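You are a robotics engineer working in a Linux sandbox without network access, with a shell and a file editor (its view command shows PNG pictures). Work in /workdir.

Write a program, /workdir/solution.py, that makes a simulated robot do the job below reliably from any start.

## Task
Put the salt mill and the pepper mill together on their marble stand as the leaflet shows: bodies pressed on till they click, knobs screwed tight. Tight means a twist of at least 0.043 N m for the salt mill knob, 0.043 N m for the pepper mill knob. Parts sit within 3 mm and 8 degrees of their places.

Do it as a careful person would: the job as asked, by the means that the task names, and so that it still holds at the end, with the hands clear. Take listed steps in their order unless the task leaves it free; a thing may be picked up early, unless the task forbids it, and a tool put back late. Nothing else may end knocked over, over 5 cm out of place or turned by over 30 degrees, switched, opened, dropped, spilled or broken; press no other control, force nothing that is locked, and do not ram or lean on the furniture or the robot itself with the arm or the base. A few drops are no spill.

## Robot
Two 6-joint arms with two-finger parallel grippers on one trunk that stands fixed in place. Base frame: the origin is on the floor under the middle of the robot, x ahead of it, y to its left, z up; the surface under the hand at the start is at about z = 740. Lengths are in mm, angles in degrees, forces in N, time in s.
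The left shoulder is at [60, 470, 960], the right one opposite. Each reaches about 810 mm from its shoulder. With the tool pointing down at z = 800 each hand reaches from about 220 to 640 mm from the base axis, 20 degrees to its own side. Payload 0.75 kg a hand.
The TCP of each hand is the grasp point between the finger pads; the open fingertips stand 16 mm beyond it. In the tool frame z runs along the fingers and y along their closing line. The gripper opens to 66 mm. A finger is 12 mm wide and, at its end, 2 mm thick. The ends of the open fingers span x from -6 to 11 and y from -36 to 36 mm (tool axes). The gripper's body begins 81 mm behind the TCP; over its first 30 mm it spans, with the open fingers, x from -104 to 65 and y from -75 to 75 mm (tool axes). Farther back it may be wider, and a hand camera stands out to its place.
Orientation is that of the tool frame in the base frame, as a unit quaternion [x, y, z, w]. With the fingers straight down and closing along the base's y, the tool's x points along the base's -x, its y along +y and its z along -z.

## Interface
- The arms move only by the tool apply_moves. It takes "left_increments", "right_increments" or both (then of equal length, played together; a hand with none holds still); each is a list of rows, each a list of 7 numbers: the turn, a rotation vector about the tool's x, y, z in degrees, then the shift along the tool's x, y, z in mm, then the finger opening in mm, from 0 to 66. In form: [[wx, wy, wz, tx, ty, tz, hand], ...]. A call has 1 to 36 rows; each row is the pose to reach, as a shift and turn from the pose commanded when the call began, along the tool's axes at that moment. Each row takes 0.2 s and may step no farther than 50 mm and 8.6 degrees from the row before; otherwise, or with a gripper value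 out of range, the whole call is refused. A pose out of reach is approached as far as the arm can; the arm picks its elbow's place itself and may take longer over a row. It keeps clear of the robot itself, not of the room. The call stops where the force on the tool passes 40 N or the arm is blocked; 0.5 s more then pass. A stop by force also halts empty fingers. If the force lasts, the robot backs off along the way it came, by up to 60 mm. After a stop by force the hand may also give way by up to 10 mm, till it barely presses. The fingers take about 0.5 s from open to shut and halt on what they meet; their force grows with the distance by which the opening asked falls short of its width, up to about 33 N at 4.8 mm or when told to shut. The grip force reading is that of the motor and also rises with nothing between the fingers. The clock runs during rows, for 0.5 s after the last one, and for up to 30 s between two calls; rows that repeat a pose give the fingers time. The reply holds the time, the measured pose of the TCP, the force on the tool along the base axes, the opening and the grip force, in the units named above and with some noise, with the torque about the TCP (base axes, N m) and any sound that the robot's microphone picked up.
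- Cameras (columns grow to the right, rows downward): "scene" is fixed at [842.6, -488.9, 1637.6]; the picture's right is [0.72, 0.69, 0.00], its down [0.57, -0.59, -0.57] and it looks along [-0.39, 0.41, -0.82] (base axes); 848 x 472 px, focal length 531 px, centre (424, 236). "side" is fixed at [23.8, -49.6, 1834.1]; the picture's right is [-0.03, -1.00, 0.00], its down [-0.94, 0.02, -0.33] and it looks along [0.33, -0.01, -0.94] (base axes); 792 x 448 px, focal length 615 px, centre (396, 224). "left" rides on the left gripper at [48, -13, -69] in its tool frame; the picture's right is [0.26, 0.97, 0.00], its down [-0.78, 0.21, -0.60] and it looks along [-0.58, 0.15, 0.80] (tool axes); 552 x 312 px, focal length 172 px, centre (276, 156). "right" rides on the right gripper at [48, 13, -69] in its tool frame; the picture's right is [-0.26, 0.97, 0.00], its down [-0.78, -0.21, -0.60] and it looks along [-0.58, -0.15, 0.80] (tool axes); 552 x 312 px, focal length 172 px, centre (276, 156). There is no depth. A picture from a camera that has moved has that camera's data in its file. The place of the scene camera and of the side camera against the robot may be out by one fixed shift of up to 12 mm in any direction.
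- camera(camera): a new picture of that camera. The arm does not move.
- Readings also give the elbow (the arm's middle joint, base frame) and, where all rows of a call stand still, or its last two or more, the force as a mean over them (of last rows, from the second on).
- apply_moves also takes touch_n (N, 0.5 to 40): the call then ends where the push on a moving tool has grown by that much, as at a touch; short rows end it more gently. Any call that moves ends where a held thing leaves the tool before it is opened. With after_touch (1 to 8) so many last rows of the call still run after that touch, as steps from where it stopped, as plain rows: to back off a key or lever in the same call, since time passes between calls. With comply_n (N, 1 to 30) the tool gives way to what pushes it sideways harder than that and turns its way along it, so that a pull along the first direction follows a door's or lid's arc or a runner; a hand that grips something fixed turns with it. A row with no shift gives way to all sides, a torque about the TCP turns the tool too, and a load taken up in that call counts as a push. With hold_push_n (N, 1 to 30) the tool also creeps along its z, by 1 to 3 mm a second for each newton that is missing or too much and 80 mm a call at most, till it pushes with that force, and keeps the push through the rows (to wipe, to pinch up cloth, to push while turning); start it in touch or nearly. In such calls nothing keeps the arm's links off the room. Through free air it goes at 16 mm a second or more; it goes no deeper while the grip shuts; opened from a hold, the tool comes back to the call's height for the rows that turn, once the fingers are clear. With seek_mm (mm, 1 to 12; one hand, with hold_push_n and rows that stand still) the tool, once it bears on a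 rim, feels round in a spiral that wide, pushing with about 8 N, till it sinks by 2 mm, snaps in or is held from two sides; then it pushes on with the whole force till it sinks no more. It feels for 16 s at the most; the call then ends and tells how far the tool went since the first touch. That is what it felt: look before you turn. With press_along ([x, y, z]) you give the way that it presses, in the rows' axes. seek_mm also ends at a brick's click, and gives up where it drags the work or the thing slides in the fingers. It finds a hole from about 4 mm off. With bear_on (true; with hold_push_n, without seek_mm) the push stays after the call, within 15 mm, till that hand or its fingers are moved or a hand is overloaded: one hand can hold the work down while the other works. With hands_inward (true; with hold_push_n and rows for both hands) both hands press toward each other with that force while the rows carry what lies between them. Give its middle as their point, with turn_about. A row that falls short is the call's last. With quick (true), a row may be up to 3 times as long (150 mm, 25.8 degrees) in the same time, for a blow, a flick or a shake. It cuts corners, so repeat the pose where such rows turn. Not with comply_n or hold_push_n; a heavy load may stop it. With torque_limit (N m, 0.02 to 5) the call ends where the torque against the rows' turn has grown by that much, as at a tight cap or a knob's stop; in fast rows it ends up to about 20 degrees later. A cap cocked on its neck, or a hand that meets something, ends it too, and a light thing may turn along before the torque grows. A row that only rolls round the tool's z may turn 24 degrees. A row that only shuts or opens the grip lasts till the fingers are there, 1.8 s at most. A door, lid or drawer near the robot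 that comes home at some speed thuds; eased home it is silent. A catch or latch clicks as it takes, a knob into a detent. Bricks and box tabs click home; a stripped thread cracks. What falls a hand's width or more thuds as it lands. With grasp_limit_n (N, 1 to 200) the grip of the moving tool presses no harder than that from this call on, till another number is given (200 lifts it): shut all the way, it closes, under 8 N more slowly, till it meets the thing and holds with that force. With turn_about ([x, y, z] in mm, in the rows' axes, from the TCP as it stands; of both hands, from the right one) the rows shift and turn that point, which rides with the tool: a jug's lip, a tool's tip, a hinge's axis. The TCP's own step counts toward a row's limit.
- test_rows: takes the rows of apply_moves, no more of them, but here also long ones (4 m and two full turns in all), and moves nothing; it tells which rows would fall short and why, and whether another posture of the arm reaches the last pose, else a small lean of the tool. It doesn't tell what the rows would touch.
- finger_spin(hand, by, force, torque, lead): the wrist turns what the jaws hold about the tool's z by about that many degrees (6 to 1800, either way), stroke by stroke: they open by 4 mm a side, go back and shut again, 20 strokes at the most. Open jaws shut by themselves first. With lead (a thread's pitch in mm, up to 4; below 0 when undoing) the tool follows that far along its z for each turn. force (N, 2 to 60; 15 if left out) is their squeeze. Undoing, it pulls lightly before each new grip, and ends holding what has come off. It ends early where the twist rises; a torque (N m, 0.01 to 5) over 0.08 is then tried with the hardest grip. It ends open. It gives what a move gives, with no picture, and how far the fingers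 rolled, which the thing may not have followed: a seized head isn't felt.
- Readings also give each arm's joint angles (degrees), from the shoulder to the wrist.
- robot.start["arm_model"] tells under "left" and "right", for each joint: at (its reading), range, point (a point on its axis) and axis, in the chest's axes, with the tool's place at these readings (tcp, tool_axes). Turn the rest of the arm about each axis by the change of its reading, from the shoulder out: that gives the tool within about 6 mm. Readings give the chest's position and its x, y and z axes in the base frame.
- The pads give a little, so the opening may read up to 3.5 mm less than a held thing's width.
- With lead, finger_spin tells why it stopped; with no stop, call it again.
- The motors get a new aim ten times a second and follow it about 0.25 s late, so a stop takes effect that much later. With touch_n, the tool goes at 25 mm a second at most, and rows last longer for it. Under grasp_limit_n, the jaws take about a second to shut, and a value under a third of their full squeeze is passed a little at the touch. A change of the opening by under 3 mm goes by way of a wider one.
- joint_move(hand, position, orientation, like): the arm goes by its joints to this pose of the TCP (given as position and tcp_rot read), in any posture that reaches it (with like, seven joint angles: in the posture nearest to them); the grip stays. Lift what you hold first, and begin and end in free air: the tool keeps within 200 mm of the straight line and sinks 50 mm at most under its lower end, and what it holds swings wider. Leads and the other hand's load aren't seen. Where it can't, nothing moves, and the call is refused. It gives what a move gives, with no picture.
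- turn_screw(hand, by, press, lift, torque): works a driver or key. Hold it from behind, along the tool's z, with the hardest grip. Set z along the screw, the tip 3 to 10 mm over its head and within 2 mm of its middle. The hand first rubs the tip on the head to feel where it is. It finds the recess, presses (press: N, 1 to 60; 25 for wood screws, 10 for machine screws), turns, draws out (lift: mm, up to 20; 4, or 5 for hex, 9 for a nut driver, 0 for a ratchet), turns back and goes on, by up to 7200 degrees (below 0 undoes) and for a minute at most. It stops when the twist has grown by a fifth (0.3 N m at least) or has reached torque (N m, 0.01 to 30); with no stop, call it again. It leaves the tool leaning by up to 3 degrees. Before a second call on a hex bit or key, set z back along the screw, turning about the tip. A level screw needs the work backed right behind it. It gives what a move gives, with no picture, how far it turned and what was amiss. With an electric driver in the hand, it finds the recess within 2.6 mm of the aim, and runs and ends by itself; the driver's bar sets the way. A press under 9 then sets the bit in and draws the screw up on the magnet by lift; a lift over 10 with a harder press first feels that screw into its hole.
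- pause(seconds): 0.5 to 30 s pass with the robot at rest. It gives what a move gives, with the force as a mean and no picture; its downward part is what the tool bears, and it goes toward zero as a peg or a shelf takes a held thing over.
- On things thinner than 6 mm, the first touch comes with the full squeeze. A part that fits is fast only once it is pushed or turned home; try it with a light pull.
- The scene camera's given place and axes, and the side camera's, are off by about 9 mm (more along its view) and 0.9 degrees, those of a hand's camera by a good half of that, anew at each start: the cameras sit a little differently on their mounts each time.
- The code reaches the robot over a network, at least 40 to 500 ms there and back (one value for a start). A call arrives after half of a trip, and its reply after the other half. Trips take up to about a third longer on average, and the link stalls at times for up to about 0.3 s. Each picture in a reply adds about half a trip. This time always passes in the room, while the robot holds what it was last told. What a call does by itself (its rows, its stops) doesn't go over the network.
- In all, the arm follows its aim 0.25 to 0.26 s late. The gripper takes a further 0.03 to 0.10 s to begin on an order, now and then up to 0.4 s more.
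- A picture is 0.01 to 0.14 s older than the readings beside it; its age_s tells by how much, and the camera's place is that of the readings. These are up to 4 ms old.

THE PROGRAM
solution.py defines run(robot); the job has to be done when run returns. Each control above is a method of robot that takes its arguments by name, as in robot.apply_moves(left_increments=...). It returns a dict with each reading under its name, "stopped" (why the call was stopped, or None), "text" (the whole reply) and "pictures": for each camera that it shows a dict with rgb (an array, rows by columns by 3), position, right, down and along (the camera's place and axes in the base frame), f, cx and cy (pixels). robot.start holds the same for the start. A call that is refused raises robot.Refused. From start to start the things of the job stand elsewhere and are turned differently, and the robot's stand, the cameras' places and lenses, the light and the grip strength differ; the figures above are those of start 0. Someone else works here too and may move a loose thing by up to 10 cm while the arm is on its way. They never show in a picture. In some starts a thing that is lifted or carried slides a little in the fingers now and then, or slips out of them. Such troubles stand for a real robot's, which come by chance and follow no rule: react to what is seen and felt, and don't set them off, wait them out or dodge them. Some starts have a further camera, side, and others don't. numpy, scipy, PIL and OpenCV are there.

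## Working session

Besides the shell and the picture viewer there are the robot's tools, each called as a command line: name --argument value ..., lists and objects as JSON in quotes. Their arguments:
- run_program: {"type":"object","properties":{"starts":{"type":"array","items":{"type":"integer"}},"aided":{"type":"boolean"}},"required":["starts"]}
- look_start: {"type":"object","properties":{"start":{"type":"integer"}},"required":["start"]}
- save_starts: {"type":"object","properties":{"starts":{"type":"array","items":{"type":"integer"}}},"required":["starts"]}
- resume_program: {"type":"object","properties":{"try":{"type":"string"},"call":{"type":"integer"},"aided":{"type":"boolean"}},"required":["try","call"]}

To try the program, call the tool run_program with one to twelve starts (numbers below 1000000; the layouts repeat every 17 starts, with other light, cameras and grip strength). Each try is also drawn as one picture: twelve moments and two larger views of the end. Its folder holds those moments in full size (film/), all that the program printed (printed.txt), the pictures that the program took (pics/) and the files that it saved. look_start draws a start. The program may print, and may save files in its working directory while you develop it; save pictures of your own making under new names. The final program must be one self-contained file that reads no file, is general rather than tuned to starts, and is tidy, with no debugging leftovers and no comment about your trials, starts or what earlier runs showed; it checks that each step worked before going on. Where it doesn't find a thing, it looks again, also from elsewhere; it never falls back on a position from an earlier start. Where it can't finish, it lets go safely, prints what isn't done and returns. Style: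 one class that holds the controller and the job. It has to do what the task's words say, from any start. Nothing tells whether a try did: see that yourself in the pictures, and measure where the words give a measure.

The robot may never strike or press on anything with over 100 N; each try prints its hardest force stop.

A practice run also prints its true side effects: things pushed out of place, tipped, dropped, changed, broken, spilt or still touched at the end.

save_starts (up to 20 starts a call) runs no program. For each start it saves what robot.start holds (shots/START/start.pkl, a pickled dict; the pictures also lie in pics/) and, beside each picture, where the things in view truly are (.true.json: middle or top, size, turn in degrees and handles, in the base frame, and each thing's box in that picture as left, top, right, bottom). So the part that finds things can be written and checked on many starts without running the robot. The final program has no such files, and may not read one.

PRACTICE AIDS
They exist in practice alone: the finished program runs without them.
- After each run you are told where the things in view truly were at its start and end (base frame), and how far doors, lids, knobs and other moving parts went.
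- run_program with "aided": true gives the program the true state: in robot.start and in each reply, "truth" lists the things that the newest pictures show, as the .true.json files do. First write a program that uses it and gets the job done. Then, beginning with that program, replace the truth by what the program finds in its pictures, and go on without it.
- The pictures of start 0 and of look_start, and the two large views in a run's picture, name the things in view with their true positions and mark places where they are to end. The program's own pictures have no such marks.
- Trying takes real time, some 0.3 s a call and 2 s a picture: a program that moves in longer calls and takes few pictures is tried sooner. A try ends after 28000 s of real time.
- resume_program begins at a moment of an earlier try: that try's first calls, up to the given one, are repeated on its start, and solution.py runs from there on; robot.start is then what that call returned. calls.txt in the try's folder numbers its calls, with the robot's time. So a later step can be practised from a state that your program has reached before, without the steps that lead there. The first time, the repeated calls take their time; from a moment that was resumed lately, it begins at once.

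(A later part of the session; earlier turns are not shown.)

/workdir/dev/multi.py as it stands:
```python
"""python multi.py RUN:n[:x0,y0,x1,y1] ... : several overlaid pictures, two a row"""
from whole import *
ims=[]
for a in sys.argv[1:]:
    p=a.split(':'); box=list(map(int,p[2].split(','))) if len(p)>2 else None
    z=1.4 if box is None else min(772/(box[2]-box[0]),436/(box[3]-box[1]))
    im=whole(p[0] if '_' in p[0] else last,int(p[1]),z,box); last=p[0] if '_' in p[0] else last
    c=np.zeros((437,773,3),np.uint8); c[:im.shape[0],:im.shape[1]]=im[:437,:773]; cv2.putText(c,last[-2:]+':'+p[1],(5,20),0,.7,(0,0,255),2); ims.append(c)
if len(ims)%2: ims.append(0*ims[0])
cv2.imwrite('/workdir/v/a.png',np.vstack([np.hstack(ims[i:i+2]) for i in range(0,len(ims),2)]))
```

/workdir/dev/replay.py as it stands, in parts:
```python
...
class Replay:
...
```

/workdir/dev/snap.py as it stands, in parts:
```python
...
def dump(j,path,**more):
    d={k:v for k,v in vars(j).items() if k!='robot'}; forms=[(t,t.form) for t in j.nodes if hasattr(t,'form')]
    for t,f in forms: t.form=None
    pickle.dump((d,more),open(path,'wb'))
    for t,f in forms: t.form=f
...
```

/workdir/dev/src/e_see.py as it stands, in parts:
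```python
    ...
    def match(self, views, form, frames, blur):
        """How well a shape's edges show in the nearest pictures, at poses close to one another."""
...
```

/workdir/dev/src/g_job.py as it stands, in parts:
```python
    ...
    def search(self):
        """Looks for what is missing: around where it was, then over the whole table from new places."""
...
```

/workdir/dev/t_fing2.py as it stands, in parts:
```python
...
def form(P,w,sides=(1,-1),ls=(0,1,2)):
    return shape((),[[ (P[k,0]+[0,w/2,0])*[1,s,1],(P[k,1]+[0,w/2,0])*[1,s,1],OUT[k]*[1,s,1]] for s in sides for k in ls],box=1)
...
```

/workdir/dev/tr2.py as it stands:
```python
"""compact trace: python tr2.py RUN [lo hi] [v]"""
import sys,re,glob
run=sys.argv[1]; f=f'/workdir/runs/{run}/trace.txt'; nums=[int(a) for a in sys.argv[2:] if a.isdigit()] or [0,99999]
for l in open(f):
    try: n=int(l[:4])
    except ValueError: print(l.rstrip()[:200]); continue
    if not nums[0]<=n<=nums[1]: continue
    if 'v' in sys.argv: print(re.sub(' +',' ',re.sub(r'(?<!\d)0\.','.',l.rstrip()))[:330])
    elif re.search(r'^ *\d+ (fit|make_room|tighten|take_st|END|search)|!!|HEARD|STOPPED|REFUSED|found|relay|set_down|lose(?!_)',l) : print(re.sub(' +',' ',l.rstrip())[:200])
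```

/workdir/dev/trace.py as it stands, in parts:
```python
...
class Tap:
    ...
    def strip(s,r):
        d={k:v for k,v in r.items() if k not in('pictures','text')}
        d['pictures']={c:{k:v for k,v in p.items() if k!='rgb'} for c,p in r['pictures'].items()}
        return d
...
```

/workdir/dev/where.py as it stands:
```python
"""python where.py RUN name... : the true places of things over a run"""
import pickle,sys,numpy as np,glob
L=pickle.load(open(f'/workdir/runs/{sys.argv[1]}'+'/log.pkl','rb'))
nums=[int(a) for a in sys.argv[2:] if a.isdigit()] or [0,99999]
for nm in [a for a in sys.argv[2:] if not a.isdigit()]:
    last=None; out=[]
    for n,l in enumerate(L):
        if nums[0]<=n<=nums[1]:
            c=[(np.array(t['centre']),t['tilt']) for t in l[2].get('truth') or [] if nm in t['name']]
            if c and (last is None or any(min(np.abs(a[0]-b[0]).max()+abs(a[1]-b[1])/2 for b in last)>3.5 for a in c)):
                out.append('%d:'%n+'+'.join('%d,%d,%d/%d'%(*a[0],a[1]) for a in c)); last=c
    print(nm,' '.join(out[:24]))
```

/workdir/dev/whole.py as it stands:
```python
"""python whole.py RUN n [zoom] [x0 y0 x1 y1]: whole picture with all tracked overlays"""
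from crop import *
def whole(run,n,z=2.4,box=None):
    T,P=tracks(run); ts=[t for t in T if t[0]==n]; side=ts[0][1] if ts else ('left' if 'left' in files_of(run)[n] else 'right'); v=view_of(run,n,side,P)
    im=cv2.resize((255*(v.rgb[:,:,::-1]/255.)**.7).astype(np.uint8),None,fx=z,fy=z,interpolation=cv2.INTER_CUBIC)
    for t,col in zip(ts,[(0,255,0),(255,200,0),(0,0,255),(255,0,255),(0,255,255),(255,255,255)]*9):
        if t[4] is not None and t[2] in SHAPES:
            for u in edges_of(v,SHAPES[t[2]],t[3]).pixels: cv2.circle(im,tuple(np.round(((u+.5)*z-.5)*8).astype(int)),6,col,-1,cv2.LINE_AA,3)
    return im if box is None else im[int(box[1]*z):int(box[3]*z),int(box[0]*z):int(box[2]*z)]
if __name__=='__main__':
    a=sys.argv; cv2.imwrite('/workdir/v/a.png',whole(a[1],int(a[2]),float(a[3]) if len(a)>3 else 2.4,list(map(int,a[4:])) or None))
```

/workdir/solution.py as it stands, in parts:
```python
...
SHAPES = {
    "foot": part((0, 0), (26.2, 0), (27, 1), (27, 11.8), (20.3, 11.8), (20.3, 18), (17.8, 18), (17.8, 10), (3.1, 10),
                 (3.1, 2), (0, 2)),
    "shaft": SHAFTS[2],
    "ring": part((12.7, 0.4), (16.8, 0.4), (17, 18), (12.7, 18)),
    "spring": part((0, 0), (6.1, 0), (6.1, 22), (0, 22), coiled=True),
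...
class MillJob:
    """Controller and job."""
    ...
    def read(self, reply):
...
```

View /workdir/v/a.png

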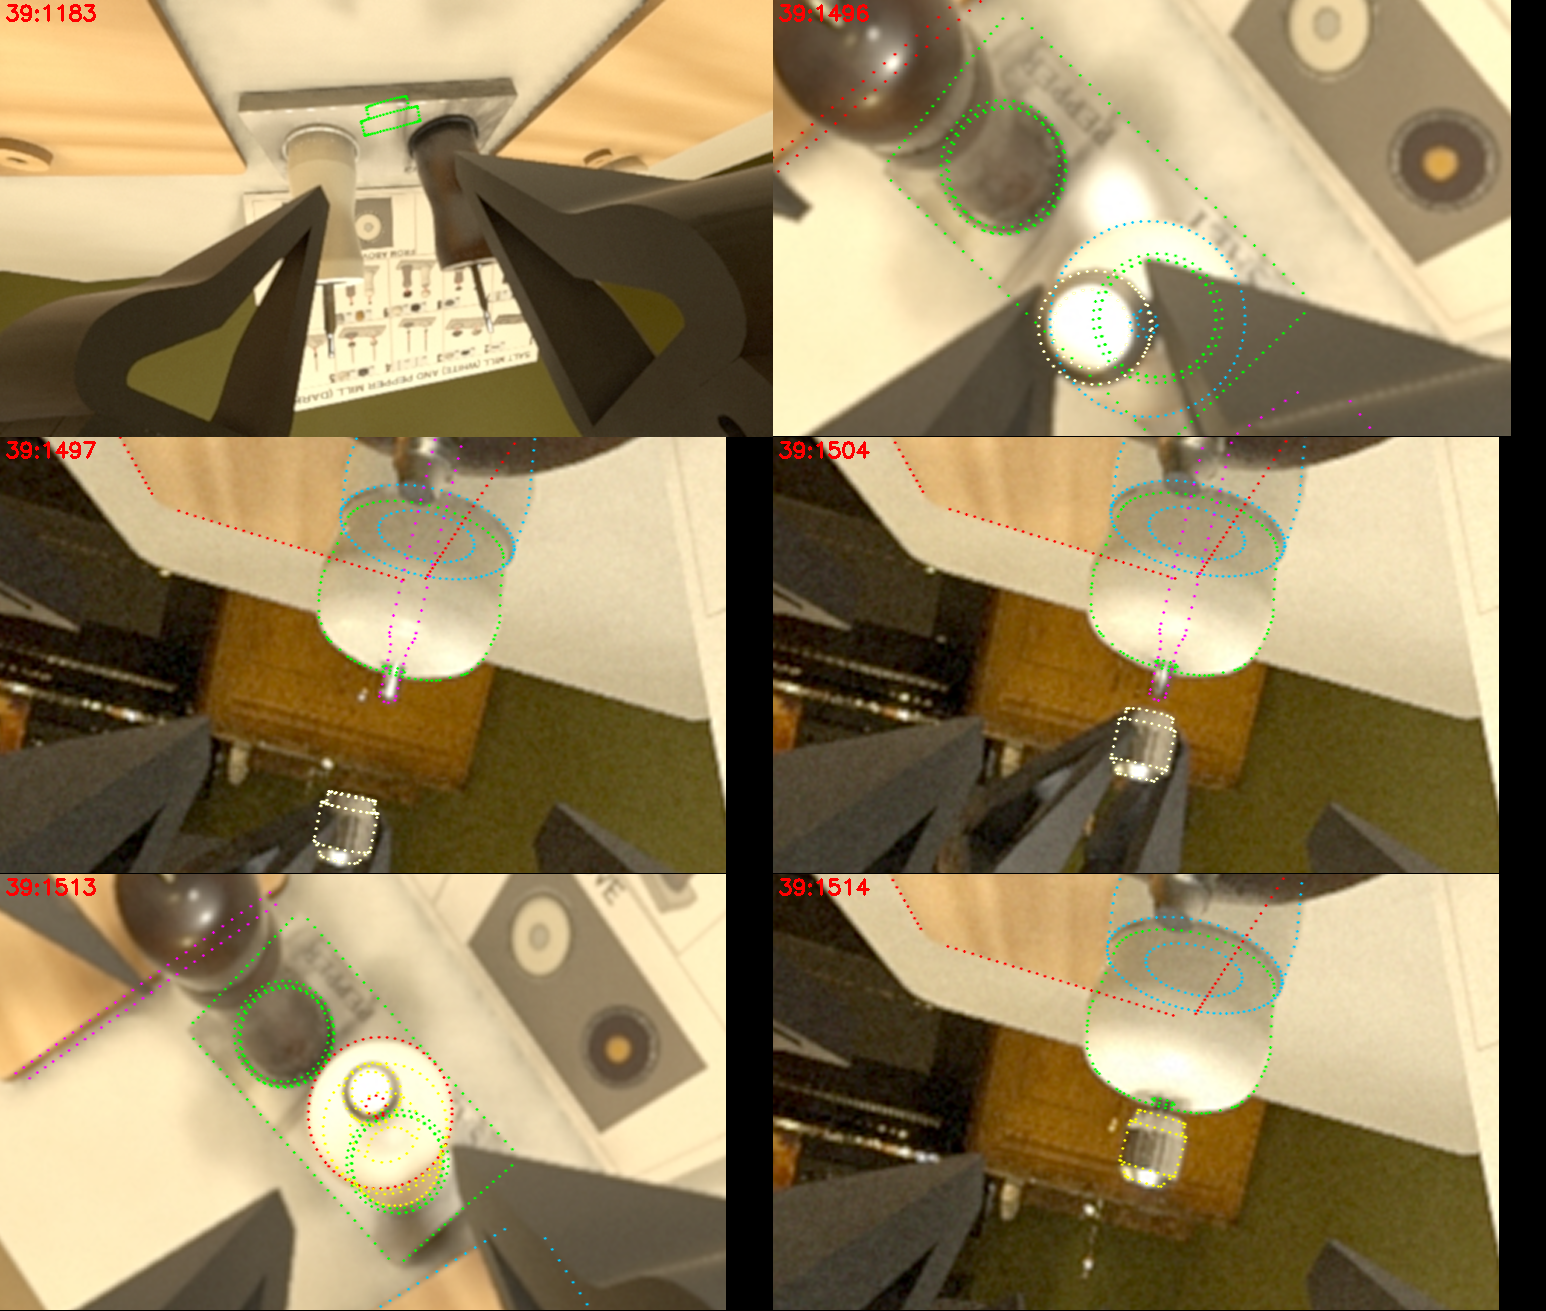

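```bash
cd /workdir/dev; python tr2.py 038_start39 205 232 v | cut -c1-230; python tr2.py 038_start40 | cut -c1-150 | grep -v "fit \|REFUSED"; python where.py 038_start40 'pepper mill shaft' 'mill spring' 'salt mill top' 0 700 | cut -c1-900
```

```text
 205 . view
 210 . r:stan.20 r:Pfoo.26 r:Pfoo.28 RECAP.00
 211 . l:stan.40 l:Pfoo.31 => [-3.28 -1.99] h37.0 l.4 T[505 92 802]/0
 214 . >23.0:21.3(2.5,F5) r:stan.26 r:Pfoo.34 l:stan.31 l:Pfoo.24 l:Pfoo.24 RECAP.00
 214 . => [-.27 -2.91] h20.1 l1.6 T[508 92 787]/1
 215 . >14.0:13.8(.5,F4)
 215 thread Pfoot 5 stand 1
 218 . >9.0:9.1(.3,F4) r:stan.34 r:Pfoo.37 l:stan.30 l:Pfoo.24 l:Pfoo.30 RECAP.00
 218 . => [-.43 -.2 ] h8.8 l.6 T[508 94 775]/2
 223 . >5.8:6.5(1.0,F4) >2.8:3.7(.5,F4) >-.2:2.9(.4,F7) r:stan.40 r:Pfoo.38 l:stan.27 l:Pfoo.21 l:Pfoo.26 RECAP.00
 223 . => [.52 .02] h2.9 l.5 T[509 95 770]/2
 226 inspect Pfoot
 228 . r:stan.32 r:Pfoo.24 l:stan.31 l:Pfoo.33 => [ 4.36 -2.36] h3.8 l6.3 T[512 93 770]/7
 230 . r:stan.32 r:Pfoo.30 l:stan.32 l:Pfoo.40 => [ 4.49 -2.4 ] h3.9 l6.6 T[512 93 770]/7
 230 !! the foot does not sit right
 4 take_stock [t6 r207 c1]
 100 found Psha0.30 Ssha0.30 Sfoo0.37 Pfoo0.36/26 Ptop0.54 Stop0.23 Sbus0.39 Pbus0.37 Pbod0.50 Sbod0.37 Skno0.37 Pkno0.28/5 Srin0.47 Prin0.41 Pspr0.11
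 153 lose Pfoot
 153 lose Stop
 153 lose Pknob
 153 lose Pspring
 153 lose Sspring
 153 found Pfoo0.34/27 Stop0.28 Pkno0.43 Pspr0.20 Sspr0.09 missing []
 333 !! the shaft does not sit right
 506 !! the spring has to be taken another way
 511 !! the spring has to be taken another way
 516 !! the spring has to be taken another way
 521 lose Stop
 521 !! the top is not where it was
 552 found Stop0.10 missing []
 560 lose Stop
 560 found Stop0.13 missing []
 611 lose Sspring
 611 !! the spring is not to be seen in its place
 629 lose Sspring
 680 found Sspr0.14 missing []
 692 lose Sspring
 692 found Sspr0.24 missing []
 870 HEARD snap
 943 HEARD snap
1289 HEARD thud
1297 END t1601 r2899 c361 m329
pepper mill shaft 0:486,-263,831/0 307:484,-264,888/0 309:441,-134,1148/22 310:369,49,875/1 317:373,51,864/0 320:371,51,854/0 321:370,52,849/1 324:370,52,844/1 325:370,52,839/1 353:371,52,894/1 355:373,52,874/3 361:373,54,863/4 364:374,55,856/4 365:374,55,850/4 371:373,55,846/4 373:373,56,839/4 375:369,50,838/1
mill spring 0:532,209,751/0+511,-144,763/0 573:532,213,751/1+510,-145,763/0 575:531,214,806/2+510,-145,763/0 577:499,89,971/23+510,-145,763/0 578:408,-44,950/29+510,-145,763/0 585:410,-44,942/26+510,-145,763/0 588:423,-42,927/27+510,-145,763/0 589:425,-42,922/27+510,-145,763/0 592:424,-43,918/27+510,-145,763/0 594:424,-42,910/27+510,-145,763/0 595:424,-42,900/27+510,-145,763/0 596:424,-43,888/27+510,-145,763/0 597:424,-42,876/27+510,-145,763/0 598:424,-41,865/27+510,-145,763/0 599:424,-41,854/27+510,-145,763/0 600:424,-42,842/27+510,-145,763/0 601:424,-41,831/27+510,-145,763/0 602:425,-41,819/27+510,-145,763/0 603:425,-43,808/27+510,-145,763/0 604:425,-42,799/27+510,-145,763/0 606:498,-24,752/18+510,-145,763/0 607:501,-26,751/0+510,-145,763/0
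salt mill top 0:569,323,757/0
```

```bash
cd /workdir/dev; python tr2.py 038_start40 322 334 v | cut -c1-230;  python tr2.py 038_start40 500 522 v | cut -c1-200; python tr2.py 038_start40 560 630 v | cut -c1-230; python tr2.py 038_start40 1270 1297 v | cut -c1-230; python where.py 038_start40 'pepper mill knob' 1230 1300
```

```text
 323 . >13.5:14.3(1.0,F5) r:stan.50 r:Pfoo.39 r:Psha.35 l:stan.36 l:Pfoo.38 l:Psha.29 l:Psha.33 RECAP.00
 323 . => [-.45 .11] h14.7 l.3 T[370 52 849]/1 T[371 52 767]/0
 326 . >10.3:9.7(1.0,F2) >5.9:5.2(1.4,F4) >1.5:3.3(1.3,F4)
 329 inspect Pshaft
 331 . r:stan.46 r:Pfoo.43 r:Psha.42 l:stan.40 l:Pfoo.40 l:Psha.47 => [-.47 -.02] h3.9 l.1 T[371 53 837]/0 T[370 52 767]/0
 333 . r:stan.46 r:Pfoo.40 r:Psha.38 l:stan.40 l:Pfoo.39 l:Psha.47 => [-.45 -.05] h4.3 l.1 T[371 53 837]/0 T[370 52 767]/0
 333 !! the shaft does not sit right
 502 fit spring salt [t686 r1399 c255]
 502 fell_into_place spring salt [t686 r1399 c255]
 502 . plan l t45 o32 c4.4
 502 pick Sspring [t686 r1401 c256]
 506 . l:Sspr.34 l:Skno.30 l:Stop.52
 506 !! the spring has to be taken another way
 508 fit spring salt [t698 r1412 c257]
 508 fell_into_place spring salt [t698 r1412 c257]
 508 . plan l t35 o32 c6.8
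 508 pick Sspring [t698 r1414 c258]
 511 . l:Sspr.33 l:Skno.37 l:Stop.56
 511 !! the spring has to be taken another way
 513 fit spring salt [t707 r1422 c258]
 513 fell_into_place spring salt [t707 r1422 c258]
 513 . plan l t35 o32 c7.7
 513 pick Sspring [t707 r1424 c260]
 516 . l:Sspr.30 l:Skno.32 l:Stop.50
 516 !! the spring has to be taken another way
 518 fit spring salt [t717 r1433 c260]
 518 fell_into_place spring salt [t717 r1433 c260]
 518 . plan l t40 o32 c4.3
 518 pick Sspring [t717 r1434 c262]
 521 . l:Sspr.16 l:Skno.63 l:Stop.04
 521 lose Stop
 521 !! the top is not where it was
 560 lose Stop
 560 found Stop.13 missing []
 560 . plan l t40 o32 c4.3
 560 pick Sspring [t771 r1496 c267]
 573 . l:Sspr.17 l:Skno.61 l:Stop.13 l:Sspr.20 l:Sspr.23 w12.8
 576 . l:Sspr.32
 576 insert left Sspring [t793 r1528 c268]
 579 . view
 583 . l:Ssha.56 l:Sspr.29 l:Sspr.30 RECAP.00
 584 . r:stan.43 r:Ssha.35 r:Sspr.13 r:Sspr.12 RECAP.00
 584 . => [-.94 .23] h184.9 l2.4 T[409 -44 950]/29 T[411 -45 837]/0
 586 . >175.0:176.2(.5,F-0) l:Ssha.59 l:stan.10 l:Sspr.29 l:Sspr.27 RECAP.00
 587 . r:stan.41 r:Ssha.30 r:Sspr.25 r:Sspr.19 RECAP.00
 587 . => [-13.74 -1.01] h180.4 l.8 T[410 -44 941]/26 T[411 -45 837]/0
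 588 . >166.0:166.0(1.7,F-1)
 588 thread Sspring 157 shaft 1.60
 590 . >161.0:160.9(1.0,F1) l:Ssha.66 l:stan.24 l:Sspr.25 l:Sspr.27 RECAP.00
 591 . r:stan.40 r:Ssha.34 r:Sspr.30 => [.26 .84] h161.7 l.2 T[425 -42 922]/27 T[411 -45 837]/0
 594 . >157.5:157.6(.3,F-2) >153.2:154.0(.4,F4) >149.0:149.9(.9,F4)
 594 lower Sspring shaft 34
 604 . >138.2:139.4(.6,F4) >126.5:127.7(.2,F4) >114.8:115.5(1.2,F4) >103.1:104.6(1.3,F5) >91.4:93.1(1.3,F4) >79.7:80.9(1.0,F4) >68.1:69.9(1.5,F3) >56.4:58.4(1.7,F4) >44.7:46.6(.7,F3) >33.0:37.4(1.0,F7)
 607 inspect Sspring
 609 . l:stan.42 l:Sfoo.44 l:Ssha.42 l:Srin.57 l:Sspr.16 r:Ssha.30 r:stan.31 => [.23 .4 ] h21.8 l.3 T[411 -45 837]/0
 611 . l:stan.45 l:Sfoo.52 l:Ssha.43 l:Srin.59 l:Sspr.16 r:stan.36 r:Ssha.37 => [.22 .42] h21.8 l.3 T[411 -45 837]/0
 611 lose Sspring
 611 !! the spring is not to be seen in its place
 617 fit spring salt [t844 r1613 c275]
 617 fell_into_place spring salt [t844 r1613 c275]
 617 close_looks Sspring 60
 617 . view
 620 . r:Ssha.41 r:Srin.55 r:Sfoo.43 r:stan.38 r:Pkno.43 r:Prin.15 r:Pfoo.15 r:Sspr.17 => Sspring [412. -42.7 791. ] l0
 620 . view
 626 . l:Ssha.43 l:Psha.50 l:Srin.56 l:Sfoo.34 l:Prin.25 l:Pfoo.34 l:stan.38 l:Sspr.15 => Sspring [412. -42.7 791. ] l0
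 629 lose Sspring
 629 search [t865 r1636 c278]
1274 . r:stan.36 r:Ptop.64 r:Pkno.42 l:Ptop.33 l:Pbod.65 l:stan.17 l:Psha.09 l:Pkno.16 l:Pkno.17 RECAP.00
1274 . => [-5.41 1.65] h183.4 l1.6 T[371 52 837]/0
1277 . >175.0:176.0(2.5,F4) r:Ptop.74 r:stan.26 r:Pkno.38 l:Ptop.22 l:Pbod.64 l:stan.22 l:Psha.10 l:Pkno.17 l:Pkno.18 RECAP.00
1277 . => [ 2.14 -.29] h176.3 l.9 T[371 52 837]/0
1278 . >166.0:166.3(2.6,F5)
1278 thread Pknob 157 shaft .90
1281 . >161.0:161.6(.3,F5) r:Ptop.91 r:stan.23 r:Pkno.38 l:Ptop.21 l:Pbod.63 l:stan.17 l:Psha.26 l:Pkno.23 l:Pkno.28 RECAP.00
1281 . => [-.27 -.64] h158.7 l.3 T[371 52 837]/0
1285 . >155.5:155.5(.9,F4) >152.2:152.9(1.1,F6) >149.0:153.0(2.1,F7) r:stan.26 r:Ptop.87 r:Pkno.07 r:Pkno.29 RECAP.00
1286 . l:Ptop.19 l:Pbod.56 l:stan.22 l:Pkno.16 l:Pkno.29 RECAP.00
1286 . => [1.38 .02] h153.2 l.5 T[372 52 838]/1
1289 HEARD thud
1289 inspect Pknob
1291 . r:stan.46 r:Ptop.55 r:Pkno.15 l:Ptop.28 l:Pbod.53 l:stan.26 l:Pkno.21 => [ 1.47 -.85] h150.9 l.2 T[371 52 838]/0
1293 . r:stan.41 r:Ptop.56 r:Pkno.26 l:Ptop.29 l:Pbod.54 l:stan.20 l:Pkno.14 => [ 1.16 -2.58] h150.6 l1.4 T[371 52 838]/0
1297 END t1601 r2899 c361 m329
pepper mill knob 
```

```bash
cd /workdir/dev; python multi.py 038_start40:583:200,40,360,130 :584:180,30,380,143 :591:180,30,380,143 :610:180,10,380,123 :1281:180,30,380,143 :1286:180,30,380,143 :1292:180,10,380,123 :1293:180,30,380,143
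```

```text
(no output)
```

View /workdir/v/a.png

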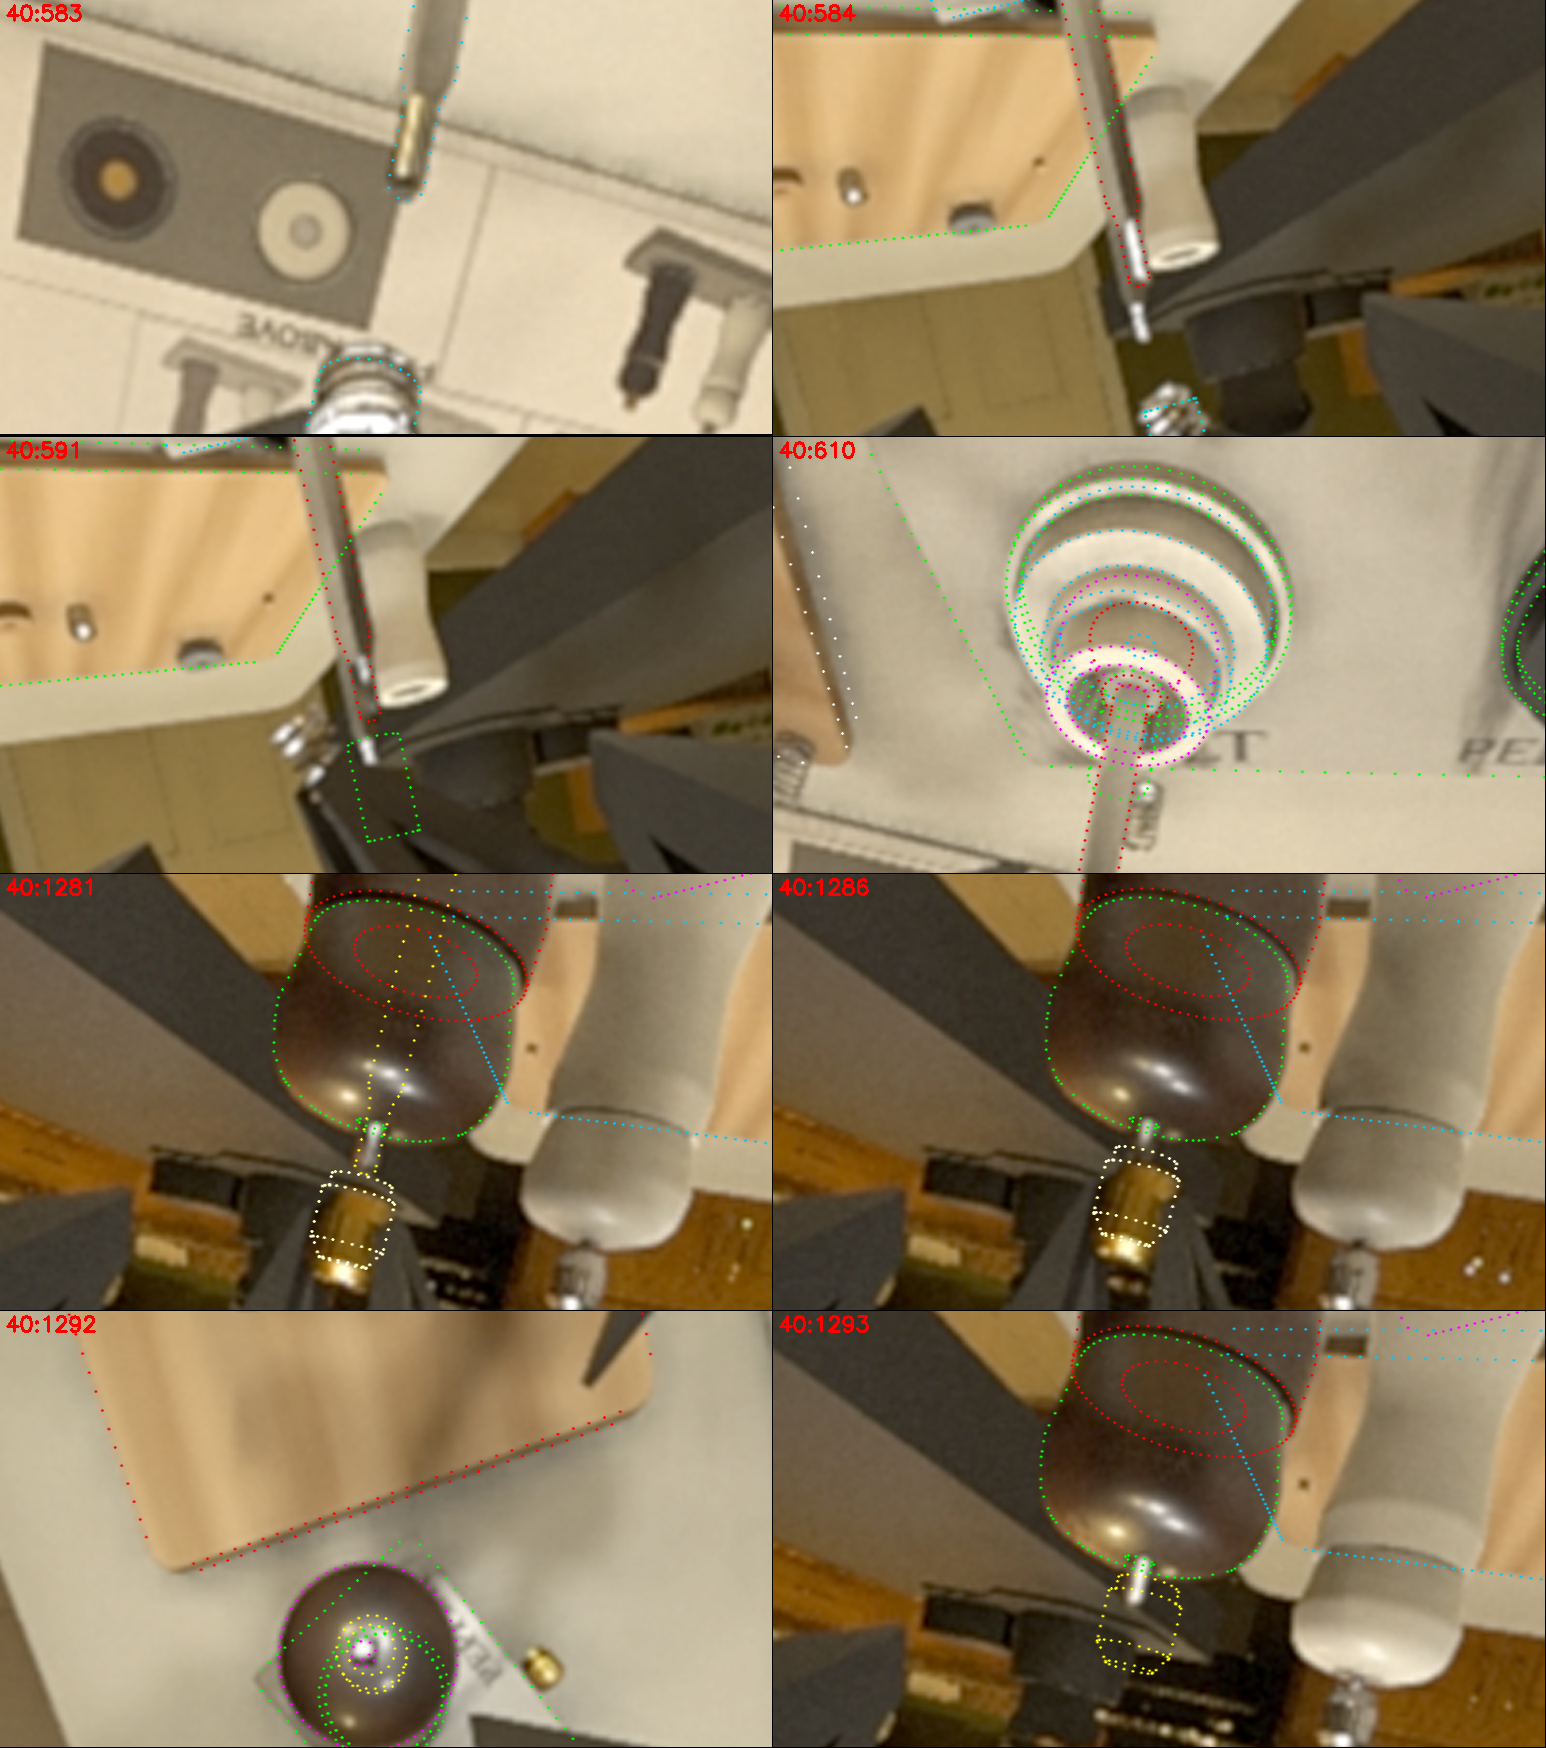

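```bash
cd /workdir/dev; cat > s1.py <<'EOF'
"""true tilt and errors of held parts at first and last watch before the first gate"""
import re,glob,sys,numpy as np,collections
rows=collections.defaultdict(list)
for f in sorted(glob.glob('/workdir/runs/03[678]_*/trace.txt')):
    run=f.split('/')[-2]; cur=None
    for l in open(f):
        m=re.match(r' *(\d+) +insert (\w+) ([SP])(\w+)',l)
        if m: cur=dict(run=run,n=int(m[1]),kind=m[4],mill=m[3],w=[],done=False,insp=[]); rows[m[4]].append(cur); continue
        if cur is None: continue
        if re.match(r' *\d+ +(fit|tighten|make_room|END)',l): cur=None; continue
        if ' inspect ' in l: cur['done']='i'
        if '!!' in l: cur['fail']=l.split('!!')[1].strip()
        if cur['done']=='i': cur['insp']+=[float(x) for x in re.findall(r':%s%s(\d\.\d\d)'%(cur['mill'],cur['kind'][:3]),l)]
        m=re.search(r'=> \[ *([-\d.]+) +([-\d.]+) *\] h([\d.]+) l([\d.]+) T\[ *(-?\d+) +(-?\d+) +(-?\d+)\]/(\d+)(?: T\[ *(-?\d+) +(-?\d+) +(-?\d+))?',l)
        if m and not cur['done']: cur['w'].append([float(x) if x else np.nan for x in m.groups()])
H=dict(foot=18,shaft=155,ring=18,spring=22,body=100,bush=16,top=34,knob=18.6)
for k,R in rows.items():
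    R=[r for r in R if len(r['w'])>=3]
    print(k,len(R))
    print('  tilt first',sorted(int(r['w'][0][7]) for r in R))
    print('  tilt third',sorted(int(r['w'][2][7]) for r in R))
    print('  dz third',sorted(round(r['w'][2][2]+758+H[k]/2-r['w'][2][6]) for r in R))
    print('  inspect',sorted(int(100*max(r['insp'])) for r in R if r['insp'])[:14])
    print('  fails',[(r['run'],r['n'],r['fail'][:30]) for r in R if 'fail' in r])
EOF
python s1.py | sed 's/, / /g'
```

```text
foot 54
  tilt first [0 0 0 0 0 0 0 0 0 0 0 0 0 0 0 1 1 1 1 1 1 1 1 1 1 1 1 1 1 1 1 1 1 1 1 1 1 2 2 2 2 2 2 2 2 2 2 3 3 3 3 3 4 4]
  tilt third [0 0 0 0 0 0 0 0 0 0 0 0 0 0 0 0 1 1 1 1 1 1 1 1 1 1 1 1 1 1 1 1 1 1 1 1 1 1 1 1 1 1 1 1 2 2 2 2 2 3 3 3 3 4]
  dz third [-1 0 0 0 0 0 0 0 0 0 0 0 0 1 1 1 1 1 1 1 1 1 1 1 1 1 1 1 1 1 1 1 1 1 1 1 1 1 1 2 2 2 2 2 2 2 2 2 2 2 2 2 2 6]
  inspect [36 37 38 38 40 41 41 43 44 44 44 44 45 46]
  fails [('037_start12' 187 'the foot does not sit right') ('037_start12' 331 'the foot does not go on') ('037_start12' 567 'the foot does not sit right') ('037_start12' 771 'the foot does not go on') ('037_start12' 1007 'the foot does not sit right') ('037_start12' 1063 'the foot does not sit right') ('037_start12' 1182 'the foot does not go on') ('037_start12' 1389 'the foot does not go on') ('037_start12' 1586 'the foot does not sit right') ('038_start39' 202 'the foot does not sit right')]
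shaft 42
  tilt first [0 0 0 0 0 0 1 1 1 1 1 1 1 1 1 1 1 1 1 1 1 1 1 1 1 1 1 1 1 2 2 2 2 2 2 2 2 2 2 2 3 4]
  tilt third [0 0 0 0 0 0 0 0 0 0 0 0 0 0 0 0 0 0 0 0 1 1 1 1 1 1 1 1 1 1 1 1 1 1 1 1 1 1 1 1 2 4]
  dz third [-3 -1 -1 -1 -1 -1 0 0 0 0 0 0 0 0 0 0 0 0 0 0 0 0 0 0 0 0 0 0 1 1 1 1 1 1 1 1 1 1 1 2 3 3]
  inspect [38 39 40 43 46 47 47 48 49 49 49 52 52 53]
  fails [('038_start40' 308 'the shaft does not sit right')]
ring 39
  tilt first [0 0 0 0 0 0 0 0 0 0 0 1 1 1 1 1 1 1 1 1 1 1 1 1 1 1 1 1 2 2 2 2 2 2 2 3 3 6 179]
  tilt third [0 0 0 0 0 0 0 0 0 0 1 1 1 1 1 1 1 1 1 1 1 1 1 1 1 1 1 1 1 2 2 2 3 3 3 3 4 5 179]
  dz third [-2 -2 -2 -2 -1 -1 -1 -1 -1 -1 0 0 0 0 0 0 0 0 0 0 0 0 1 1 1 1 1 1 1 1 1 1 1 2 2 2 3 3 4]
  inspect [26 30 32 34 42 47 48 49 50 52 54 56 60 60]
  fails []
spring 37
  tilt first [0 0 0 1 1 1 1 1 1 1 1 1 1 1 1 1 1 1 1 1 2 2 2 2 2 2 2 2 2 2 3 3 3 4 7 29 179]
  tilt third [0 0 0 0 0 0 0 0 0 0 1 1 1 1 1 1 1 1 1 1 1 1 1 2 2 2 2 2 2 2 2 2 3 7 8 27 179]
  dz third [-2 -2 -2 -2 -2 -1 -1 -1 -1 -1 -1 -1 -1 -1 0 0 0 0 0 0 0 0 0 0 0 0 0 1 1 1 1 1 2 2 2 2 9]
  inspect [16 20 21 22 22 24 24 24 27 27 27 27 28 28]
  fails [('038_start40' 576 'the spring is not to be seen i')]
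body 36
  tilt first [0 0 0 0 0 0 0 0 0 0 0 0 0 0 0 1 1 1 1 1 1 1 1 1 1 1 1 1 1 2 2 2 2 2 3 4]
  tilt third [0 0 0 0 0 0 0 0 0 0 0 0 0 0 1 1 1 1 1 1 1 1 1 1 1 1 1 1 1 1 1 1 1 1 2 5]
  dz third [-3 -2 -2 -2 -2 -2 -1 -1 -1 -1 -1 0 0 0 0 0 0 0 0 0 0 0 0 0 1 1 1 1 1 1 1 2 2 2 3 7]
  inspect [28 33 39 43 43 43 43 43 44 46 46 47 48 49]
  fails [('037_start11' 864 'the body is not where it was')]
bush 40
  tilt first [0 0 1 1 1 1 1 1 1 1 1 1 1 2 2 2 2 2 2 3 3 3 3 3 3 3 4 4 4 5 5 6 7 7 7 7 8 8 9 10]
  tilt third [0 0 1 1 1 1 1 1 1 1 2 2 2 2 2 2 2 2 2 3 3 3 3 3 4 4 4 4 4 4 4 4 4 5 5 6 6 8 8 10]
  dz third [-5 -3 -2 -2 -2 -1 -1 -1 -1 -1 -1 -1 -1 -1 -1 -1 0 0 0 0 0 0 0 0 0 0 0 0 0 0 1 1 1 1 1 1 1 2 2 3]
  inspect [28 33 45 46 46 47 47 48 49 50 51 53 53 53]
  fails [('037_start11' 1995 'the bush cannot be put down as') ('037_start11' 2062 'the bush cannot be put down as') ('037_start11' 2142 'the salt body does not click') ('037_start11' 2221 'the salt body does not click') ('037_start11' 2299 'the salt body does not click') ('037_start11' 2376 'the salt body does not click')]
top 33
  tilt first [0 0 0 0 0 0 1 1 1 1 1 1 1 1 1 1 1 1 2 2 2 2 2 2 2 3 3 3 3 3 4 4 6]
  tilt third [0 0 1 1 1 1 1 1 1 1 1 1 2 2 2 2 2 2 2 2 2 2 2 2 2 2 2 2 3 3 4 4 4]
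  dz third [-2 -1 -1 -1 -1 -1 -1 0 0 0 0 0 0 0 0 0 0 0 0 0 1 1 1 1 1 1 1 1 1 1 1 2 2]
  inspect [23 27 27 28 31 33 34 36 37 43 43 44 47 48]
  fails []
knob 18
  tilt first [0 1 1 1 1 2 3 3 4 4 4 4 4 4 4 5 5 91]
  tilt third [1 1 2 2 3 3 4 4 4 4 5 5 5 5 5 5 5 91]
  dz third [-2 -2 -1 -1 -1 0 0 0 0 0 0 0 1 1 2 2 2 4]
  inspect [7 24 27 32 39 42 42 44 45 46 59 64 64 73]
  fails [('036_start2' 926 'the knob cannot be put down as') ('038_start39' 1490 'the knob does not sit right') ('038_start48' 1683 'the knob is not to be seen in ')]
```

```bash
cd /workdir/dev; python tr2.py 038_start48 | cut -c1-150 | grep -v "REFUSED" | awk 'NR<=200' | grep -v "lose" | tr '\n' ';' | sed 's/ \[t[0-9]* r[0-9]* c[0-9]*\]//g' | cut -c1-5000; echo;  python where.py 038_start48 'pepper mill top' 'salt mill knob'
```

```text
 4 take_stock; 100 found Ssha0.37 Psha0.39 Pfoo0.46 Sfoo0.38 Ptop0.55 Stop0.19 Pbus0.36 Sbus0.32 Pbod0.54 Sbod0.32 Pkno0.29 Skno0.18 Srin0.41 Prin0.23/40 Sspr0.32 P; 138 STOPPED stopped (right hand): the force on the tool passed its limit at 40 N (the readings are from after the stop); the commanded pose is now th; 179 found Stop0.28 Sbus0.40 Sbod0.40 Pkno0.40 Skno0.29 Prin0.40/30 Sspr0.38 Pspr0.34 missing []; 195 set_down left; 206 !! the knob is not where it was; 208 make_room knob pepper; 259 found Skno0.07 missing []; 270 found Skno0.11/173 missing []; 282 found Skno0.11/179 missing []; 282 relay Pknob; 296 set_down left; 311 fit foot salt; 365 fit foot pepper; 416 STOPPED stopped (right hand): the force on the tool passed its limit at 40 N (the readings are from after the stop); the commanded pose is now th; 421 fit shaft salt; 473 fit shaft pepper; 520 fit ring salt; 524 !! the bush is not where it was; 526 fit ring salt; 559 found Sbus0.18 missing []; 567 found Sbus0.21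 missing []; 616 fit ring pepper; 662 fit spring salt; 735 fit spring pepper; 740 !! the top is not where it was; 743 fit spring pepper; 791 found Ptop0.29 missing []; 800 found Ptop0.30 missing []; 805 !! the top is not where it was; 808 fit spring pepper; 855 found Ptop0.15 missing []; 864 found Ptop0.17 missing []; 864 found Ptop0.18 missing []; 918 fit body salt; 979 HEARD snap; 991 fit body pepper;1081 HEARD snap;1093 fit bush salt;1155 fit bush pepper;1211 fit top salt;1262 fit top pepper;1262 relay Ptop;1262 !! the top cannot be brought to its place;1262 fit top pepper;1268 found Ptop0.09 missing [];1276 found Ptop0.23 missing [];1276 found Ptop0.23 missing [];1276 relay Ptop;1276 !! the top cannot be brought to its place;1276 fit top pepper;1282 found Ptop0.09 missing [];1290 found Ptop0.22 missing [];1290 found Ptop0.23 missing [];1290 relay Ptop;1290 !! the top cannot be brought to its place;1290 fit top pepper;1296 found Ptop0.09 missing [];1304 found Ptop0.18 missing [];1304 found Ptop0.20 missing [];1304 relay Ptop;1304 !! the top cannot be brought to its place;1304 fit top pepper;1400 found Ptop0.15 missing [];1408 found Ptop0.19 missing [];1408 found Ptop0.19 missing [];1408 relay Ptop;1408 !! the top cannot be brought to its place;1408 fit top pepper;1414 found Ptop0.09 missing [];1422 found Ptop0.22 missing [];1422 found Ptop0.23 missing [];1422 relay Ptop;1422 !! the top cannot be brought to its place;1422 fit top pepper;1428 found Ptop0.09 missing [];1436 found Ptop0.22 missing [];1436 found Ptop0.23 missing [];1436 relay Ptop;1436 !! the top cannot be brought to its place;1436 fit top pepper;1531 found Ptop0.14 missing [];1539 found Ptop0.23 missing [];1539 found Ptop0.23 missing [];1539 relay Ptop;1539 !! the top cannot be brought to its place;1539 fit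 knob salt;1545 found Ptop0.09 missing [];1553 found Ptop0.22 missing [];1553 found Ptop0.22 missing [];1553 relay Sknob;1567 !! the knob is not between the fingers;1573 fit knob salt;1623 found Skno0.07/147 missing [];1631 found Skno0.06/113 missing [];1631 found Skno0.03/121 missing [];1631 relay Sknob;1631 !! the knob cannot be brought to its place;1631 fit knob salt;1641 found Skno0.04/151 missing [];1654 found Skno0.01/172 missing [];1667 found Skno0.03 missing [];1740 HEARD thud;1745 !! the knob is not to be seen in its place;1750 fit knob salt;1808 found Skno0.09/138 missing [];1816 found Skno0.13 missing [];1826 found Skno0.09 missing [];1826 relay Sknob;1839 !! the knob is not between the fingers;1844 fit knob salt;1866 found Skno0.06/141 missing [];1876 STOPPED stopped (right hand): the force on the tool passed its limit at 40 N (the readings are from after the stop); the commanded pose is now th;1880 found Skno0.02 missing [];1888 found Skno0.04/124 missing [];1888 found Skno0.10/137 missing [];1888 relay Sknob;1888 !! the knob cannot be brought to its place;1888 fit knob salt;1898 found Skno0.01/122 missing [];2001 found Skno0.04 missing [];2011 found Skno0.02/139 missing [];2011 relay Sknob;2015 !! the top is not where it was;2018 fit knob salt;2113 found Ptop0.15 missing [];2121 found Ptop0.15 missing [];2121 relay Sknob;2125 !! the knob has to be taken another way;2128 fit knob salt;2128 relay Sknob;2131 !! the knob has to be taken another way;2134 END t3081 r4750 c512 m386;

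pepper mill top 0:451,-121,769/0
salt mill knob 0:335,245,762/0 194:334,245,822/1 196:329,83,830/47 197:364,-51,788/80 200:366,-52,768/76 201:365,-53,763/76 204:370,-52,761/90 303:374,-54,761/75 307:377,-51,761/90 1682:377,-49,817/90 1684:465,45,981/96 1685:503,165,954/91 1693:503,164,938/90 1696:505,165,931/91 1700:507,167,927/91 1704:508,166,923/91 1709:510,166,928/89 1716:507,165,923/90 1727:509,169,926/89 1735:510,165,923/89 1740:596,-5,756/47 1741:608,-108,749/90
```

```bash
cd /workdir/dev; cat snap.py; cat crop.py | head -30; cat > state.py <<'EOF'
"""python state.py RUN n... : replays a run with its own code and saves the job's state at these calls; load(run,n) gives it with the present code"""
from replay import *
import os,copy,re
def save(run,ns):
    os.makedirs('/tmp/rp/'+run,exist_ok=True); os.chdir('/tmp/rp/'+run)
    G={'__name__':'old'}; exec(compile(open(f'/workdir/runs/{run}/solution.py').read(),'old','exec'),G)
    m=re.search(r'TEST (\w+) (\w+) (\d+)',open(f'/workdir/runs/{run}/trace.txt').read())
    G['my_test']=lambda:(m[1],m[2],int(m[3])) if m else None; G['CAP']=1e9
    class R(Replay):
        def __getattr__(s,name):
            f=Replay.__getattr__(s,name)
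            def g(**kw):
                if s.n in ns and not os.path.exists(f'/workdir/dev/snap/{run}_{s.n}.pk'):
                    for t in job.things+job.lost:
                        for _,so in t.form.solids: so.outlines.clear()
                    pickle.dump({k:v for k,v in vars(job).items() if k!='robot'},open(f'/workdir/dev/snap/{run}_{s.n}.pk','wb'))
                return f(**kw)
            return g
    r=R(run,max(ns)); G['TAP'][0]=tap=G['Tap'](r); job=G['MillJob'](tap)
    try: job.run()
    except Halt: pass
    print(run,'reached',r.n)
def load(run,n,upto=99999):
    j=MillJob.__new__(MillJob); vars(j).update(pickle.load(open(f'/workdir/dev/snap/{run}_{n}.pk','rb'))); j.robot=Replay(run,upto); j.robot.n=n
    for t in j.things+j.lost: t.form=SHAPES[t.kind]
    return j
if __name__=='__main__': save(sys.argv[1],list(map(int,sys.argv[2:])))
EOF
export OMP_NUM_THREADS=1 OPENBLAS_NUM_THREADS=1
(timeout 570 python state.py 038_start48 179 259 519 523 739 1261 1262 > /tmp/o1 2>&1 &  timeout 570 python state.py 038_start40 502 505 510 520 576 582 1270 1279 > /tmp/o2 2>&1; wait); tail -n 3 /tmp/o1 /tmp/o2; ls snap | grep 038
```

```text
"""python snap.py RUN : snapshots of the filter before the first watch of each insert (and at each pick)"""
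from replay import *
import copy,io
def dump(j,path,**more):
    d={k:v for k,v in vars(j).items() if k!='robot'}; forms=[(t,t.form) for t in j.nodes if hasattr(t,'form')]
    for t,f in forms: t.form=None
    pickle.dump((d,more),open(path,'wb'))
    for t,f in forms: t.form=f
def load(path,run,cls=None):
    d,more=pickle.load(open(path,'rb')); r=Replay(run,10**9); j=(cls or MillJob)(r); vars(j).update(d); r.n=more['n']
    for t in j.nodes:
        if hasattr(t,'form'): t.form=SHAPES[t.kind]
    return j,more
if __name__=='__main__':
    run=sys.argv[1]; G=own_code(run)
    class J(G['MillJob']):
        def tighten(s,m): pass
        def watch(s,arms,part,slack=.3):
            if slack==1.5: dump(s,f'snap/{run}_w{s.robot.n:04d}.pkl',n=s.robot.n,arms=arms,part=part)
            return super().watch(arms,part,slack)
        def fit(s,kind,mill):
            dump(s,f'snap/{run}_f{s.robot.n:04d}.pkl',n=s.robot.n,kind=kind,mill=mill); return super().fit(kind,mill)
    j=replay(run,int(sys.argv[2]) if len(sys.argv)>2 else 10**4,J); print(run,j.robot.n)
"""python crop.py RUN KIND out n1 n2 ... : zoomed crops, plain and with model overlay"""
from off import *
import os
@functools.cache
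def files_of(run):
    L=pickle.load(open(f'/workdir/runs/{run}/log.pkl','rb')); ns=[n for n,l in enumerate(L) if l[0]=='camera']
    fs=sorted(glob.glob(f'/workdir/runs/{run}/pics/*.png'),key=lambda f:int(os.path.basename(f).split('_')[0]))
    fs=[f for f in fs if not os.path.basename(f).startswith('000_')]
    if len(fs)!=len(ns): print('pics',len(fs),'calls',len(ns))
    return dict(zip(ns[::-1],fs[::-1]))
def picture_of(run,n,side):
    f=files_of(run)[n]; assert side in f; return cv2.imread(f)[:,:,::-1].copy()
def tracks(run):
    L=pickle.load(open(f'/workdir/runs/{run}/log.pkl','rb')); P=L[0][2]['pictures']
    return pickle.load(open(f'/workdir/runs/{run}/tracks.pkl','rb')),P
def view_of(run,n,side,P):
    p=P[side]; return new_view(picture_of(run,n,side),float(p['f']),np.float32([p['cx'],p['cy']])-.5)
def crop(v,items,size=330,pad=10,over=True,gamma=.7):
    px=np.concatenate([edges_of(v,SHAPES[k],loc).pixels for k,loc in items[:1]]); px=np.clip(px,0,[551,311]); c=(px.min(0)+px.max(0))/2; h=np.ptp(px,axis=0).max()/2+pad; s=size/(2*h)
    M=np.array([[s,0,size/2-s*c[0]],[0,s,size/2-s*c[1]]]); im=cv2.warpAffine((255*(v.rgb[:,:,::-1]/255.)**gamma).astype(np.uint8),M,(size,size),flags=cv2.INTER_CUBIC)
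    if over:
        for (k,loc),col in zip(items,[(0,255,0)]+[(255,200,0)]*20):
            for u in edges_of(v,SHAPES[k],loc).pixels: cv2.circle(im,tuple(np.round((M[:,:2]@u+M[:,2])*8).astype(int)),7,col,-1,cv2.LINE_AA,3)
    return im
if __name__=='__main__':
    run,kind,out=sys.argv[1:4]; T,P=tracks(run); A=[];B=[]
    for n in map(int,sys.argv[4:]):
        t=[t for t in T if t[0]==n and t[2]==kind]
        if not t: print('none',n); continue
        t=min(t,key=lambda t:norm(t[3][:3,3])); v=view_of(run,n,t[1],P)
==> /tmp/o1 <==
pepper spring: the top is not where it was.
pepper top: the top cannot be brought to its place.
038_start48 reached 1262

==> /tmp/o2 <==
salt spring: the top is not where it was.
salt spring: the spring is not to be seen in its place.
038_start40 reached 1279
036_start10_f0381.pkl
036_start13_w0388.pkl
038_start40_1270.pk
038_start40_1279.pk
038_start40_502.pk
038_start40_505.pk
038_start40_510.pk
038_start40_520.pk
038_start40_576.pk
038_start40_582.pk
038_start48_1261.pk
038_start48_1262.pk
038_start48_179.pk
038_start48_259.pk
038_start48_519.pk
038_start48_523.pk
038_start48_739.pk
```

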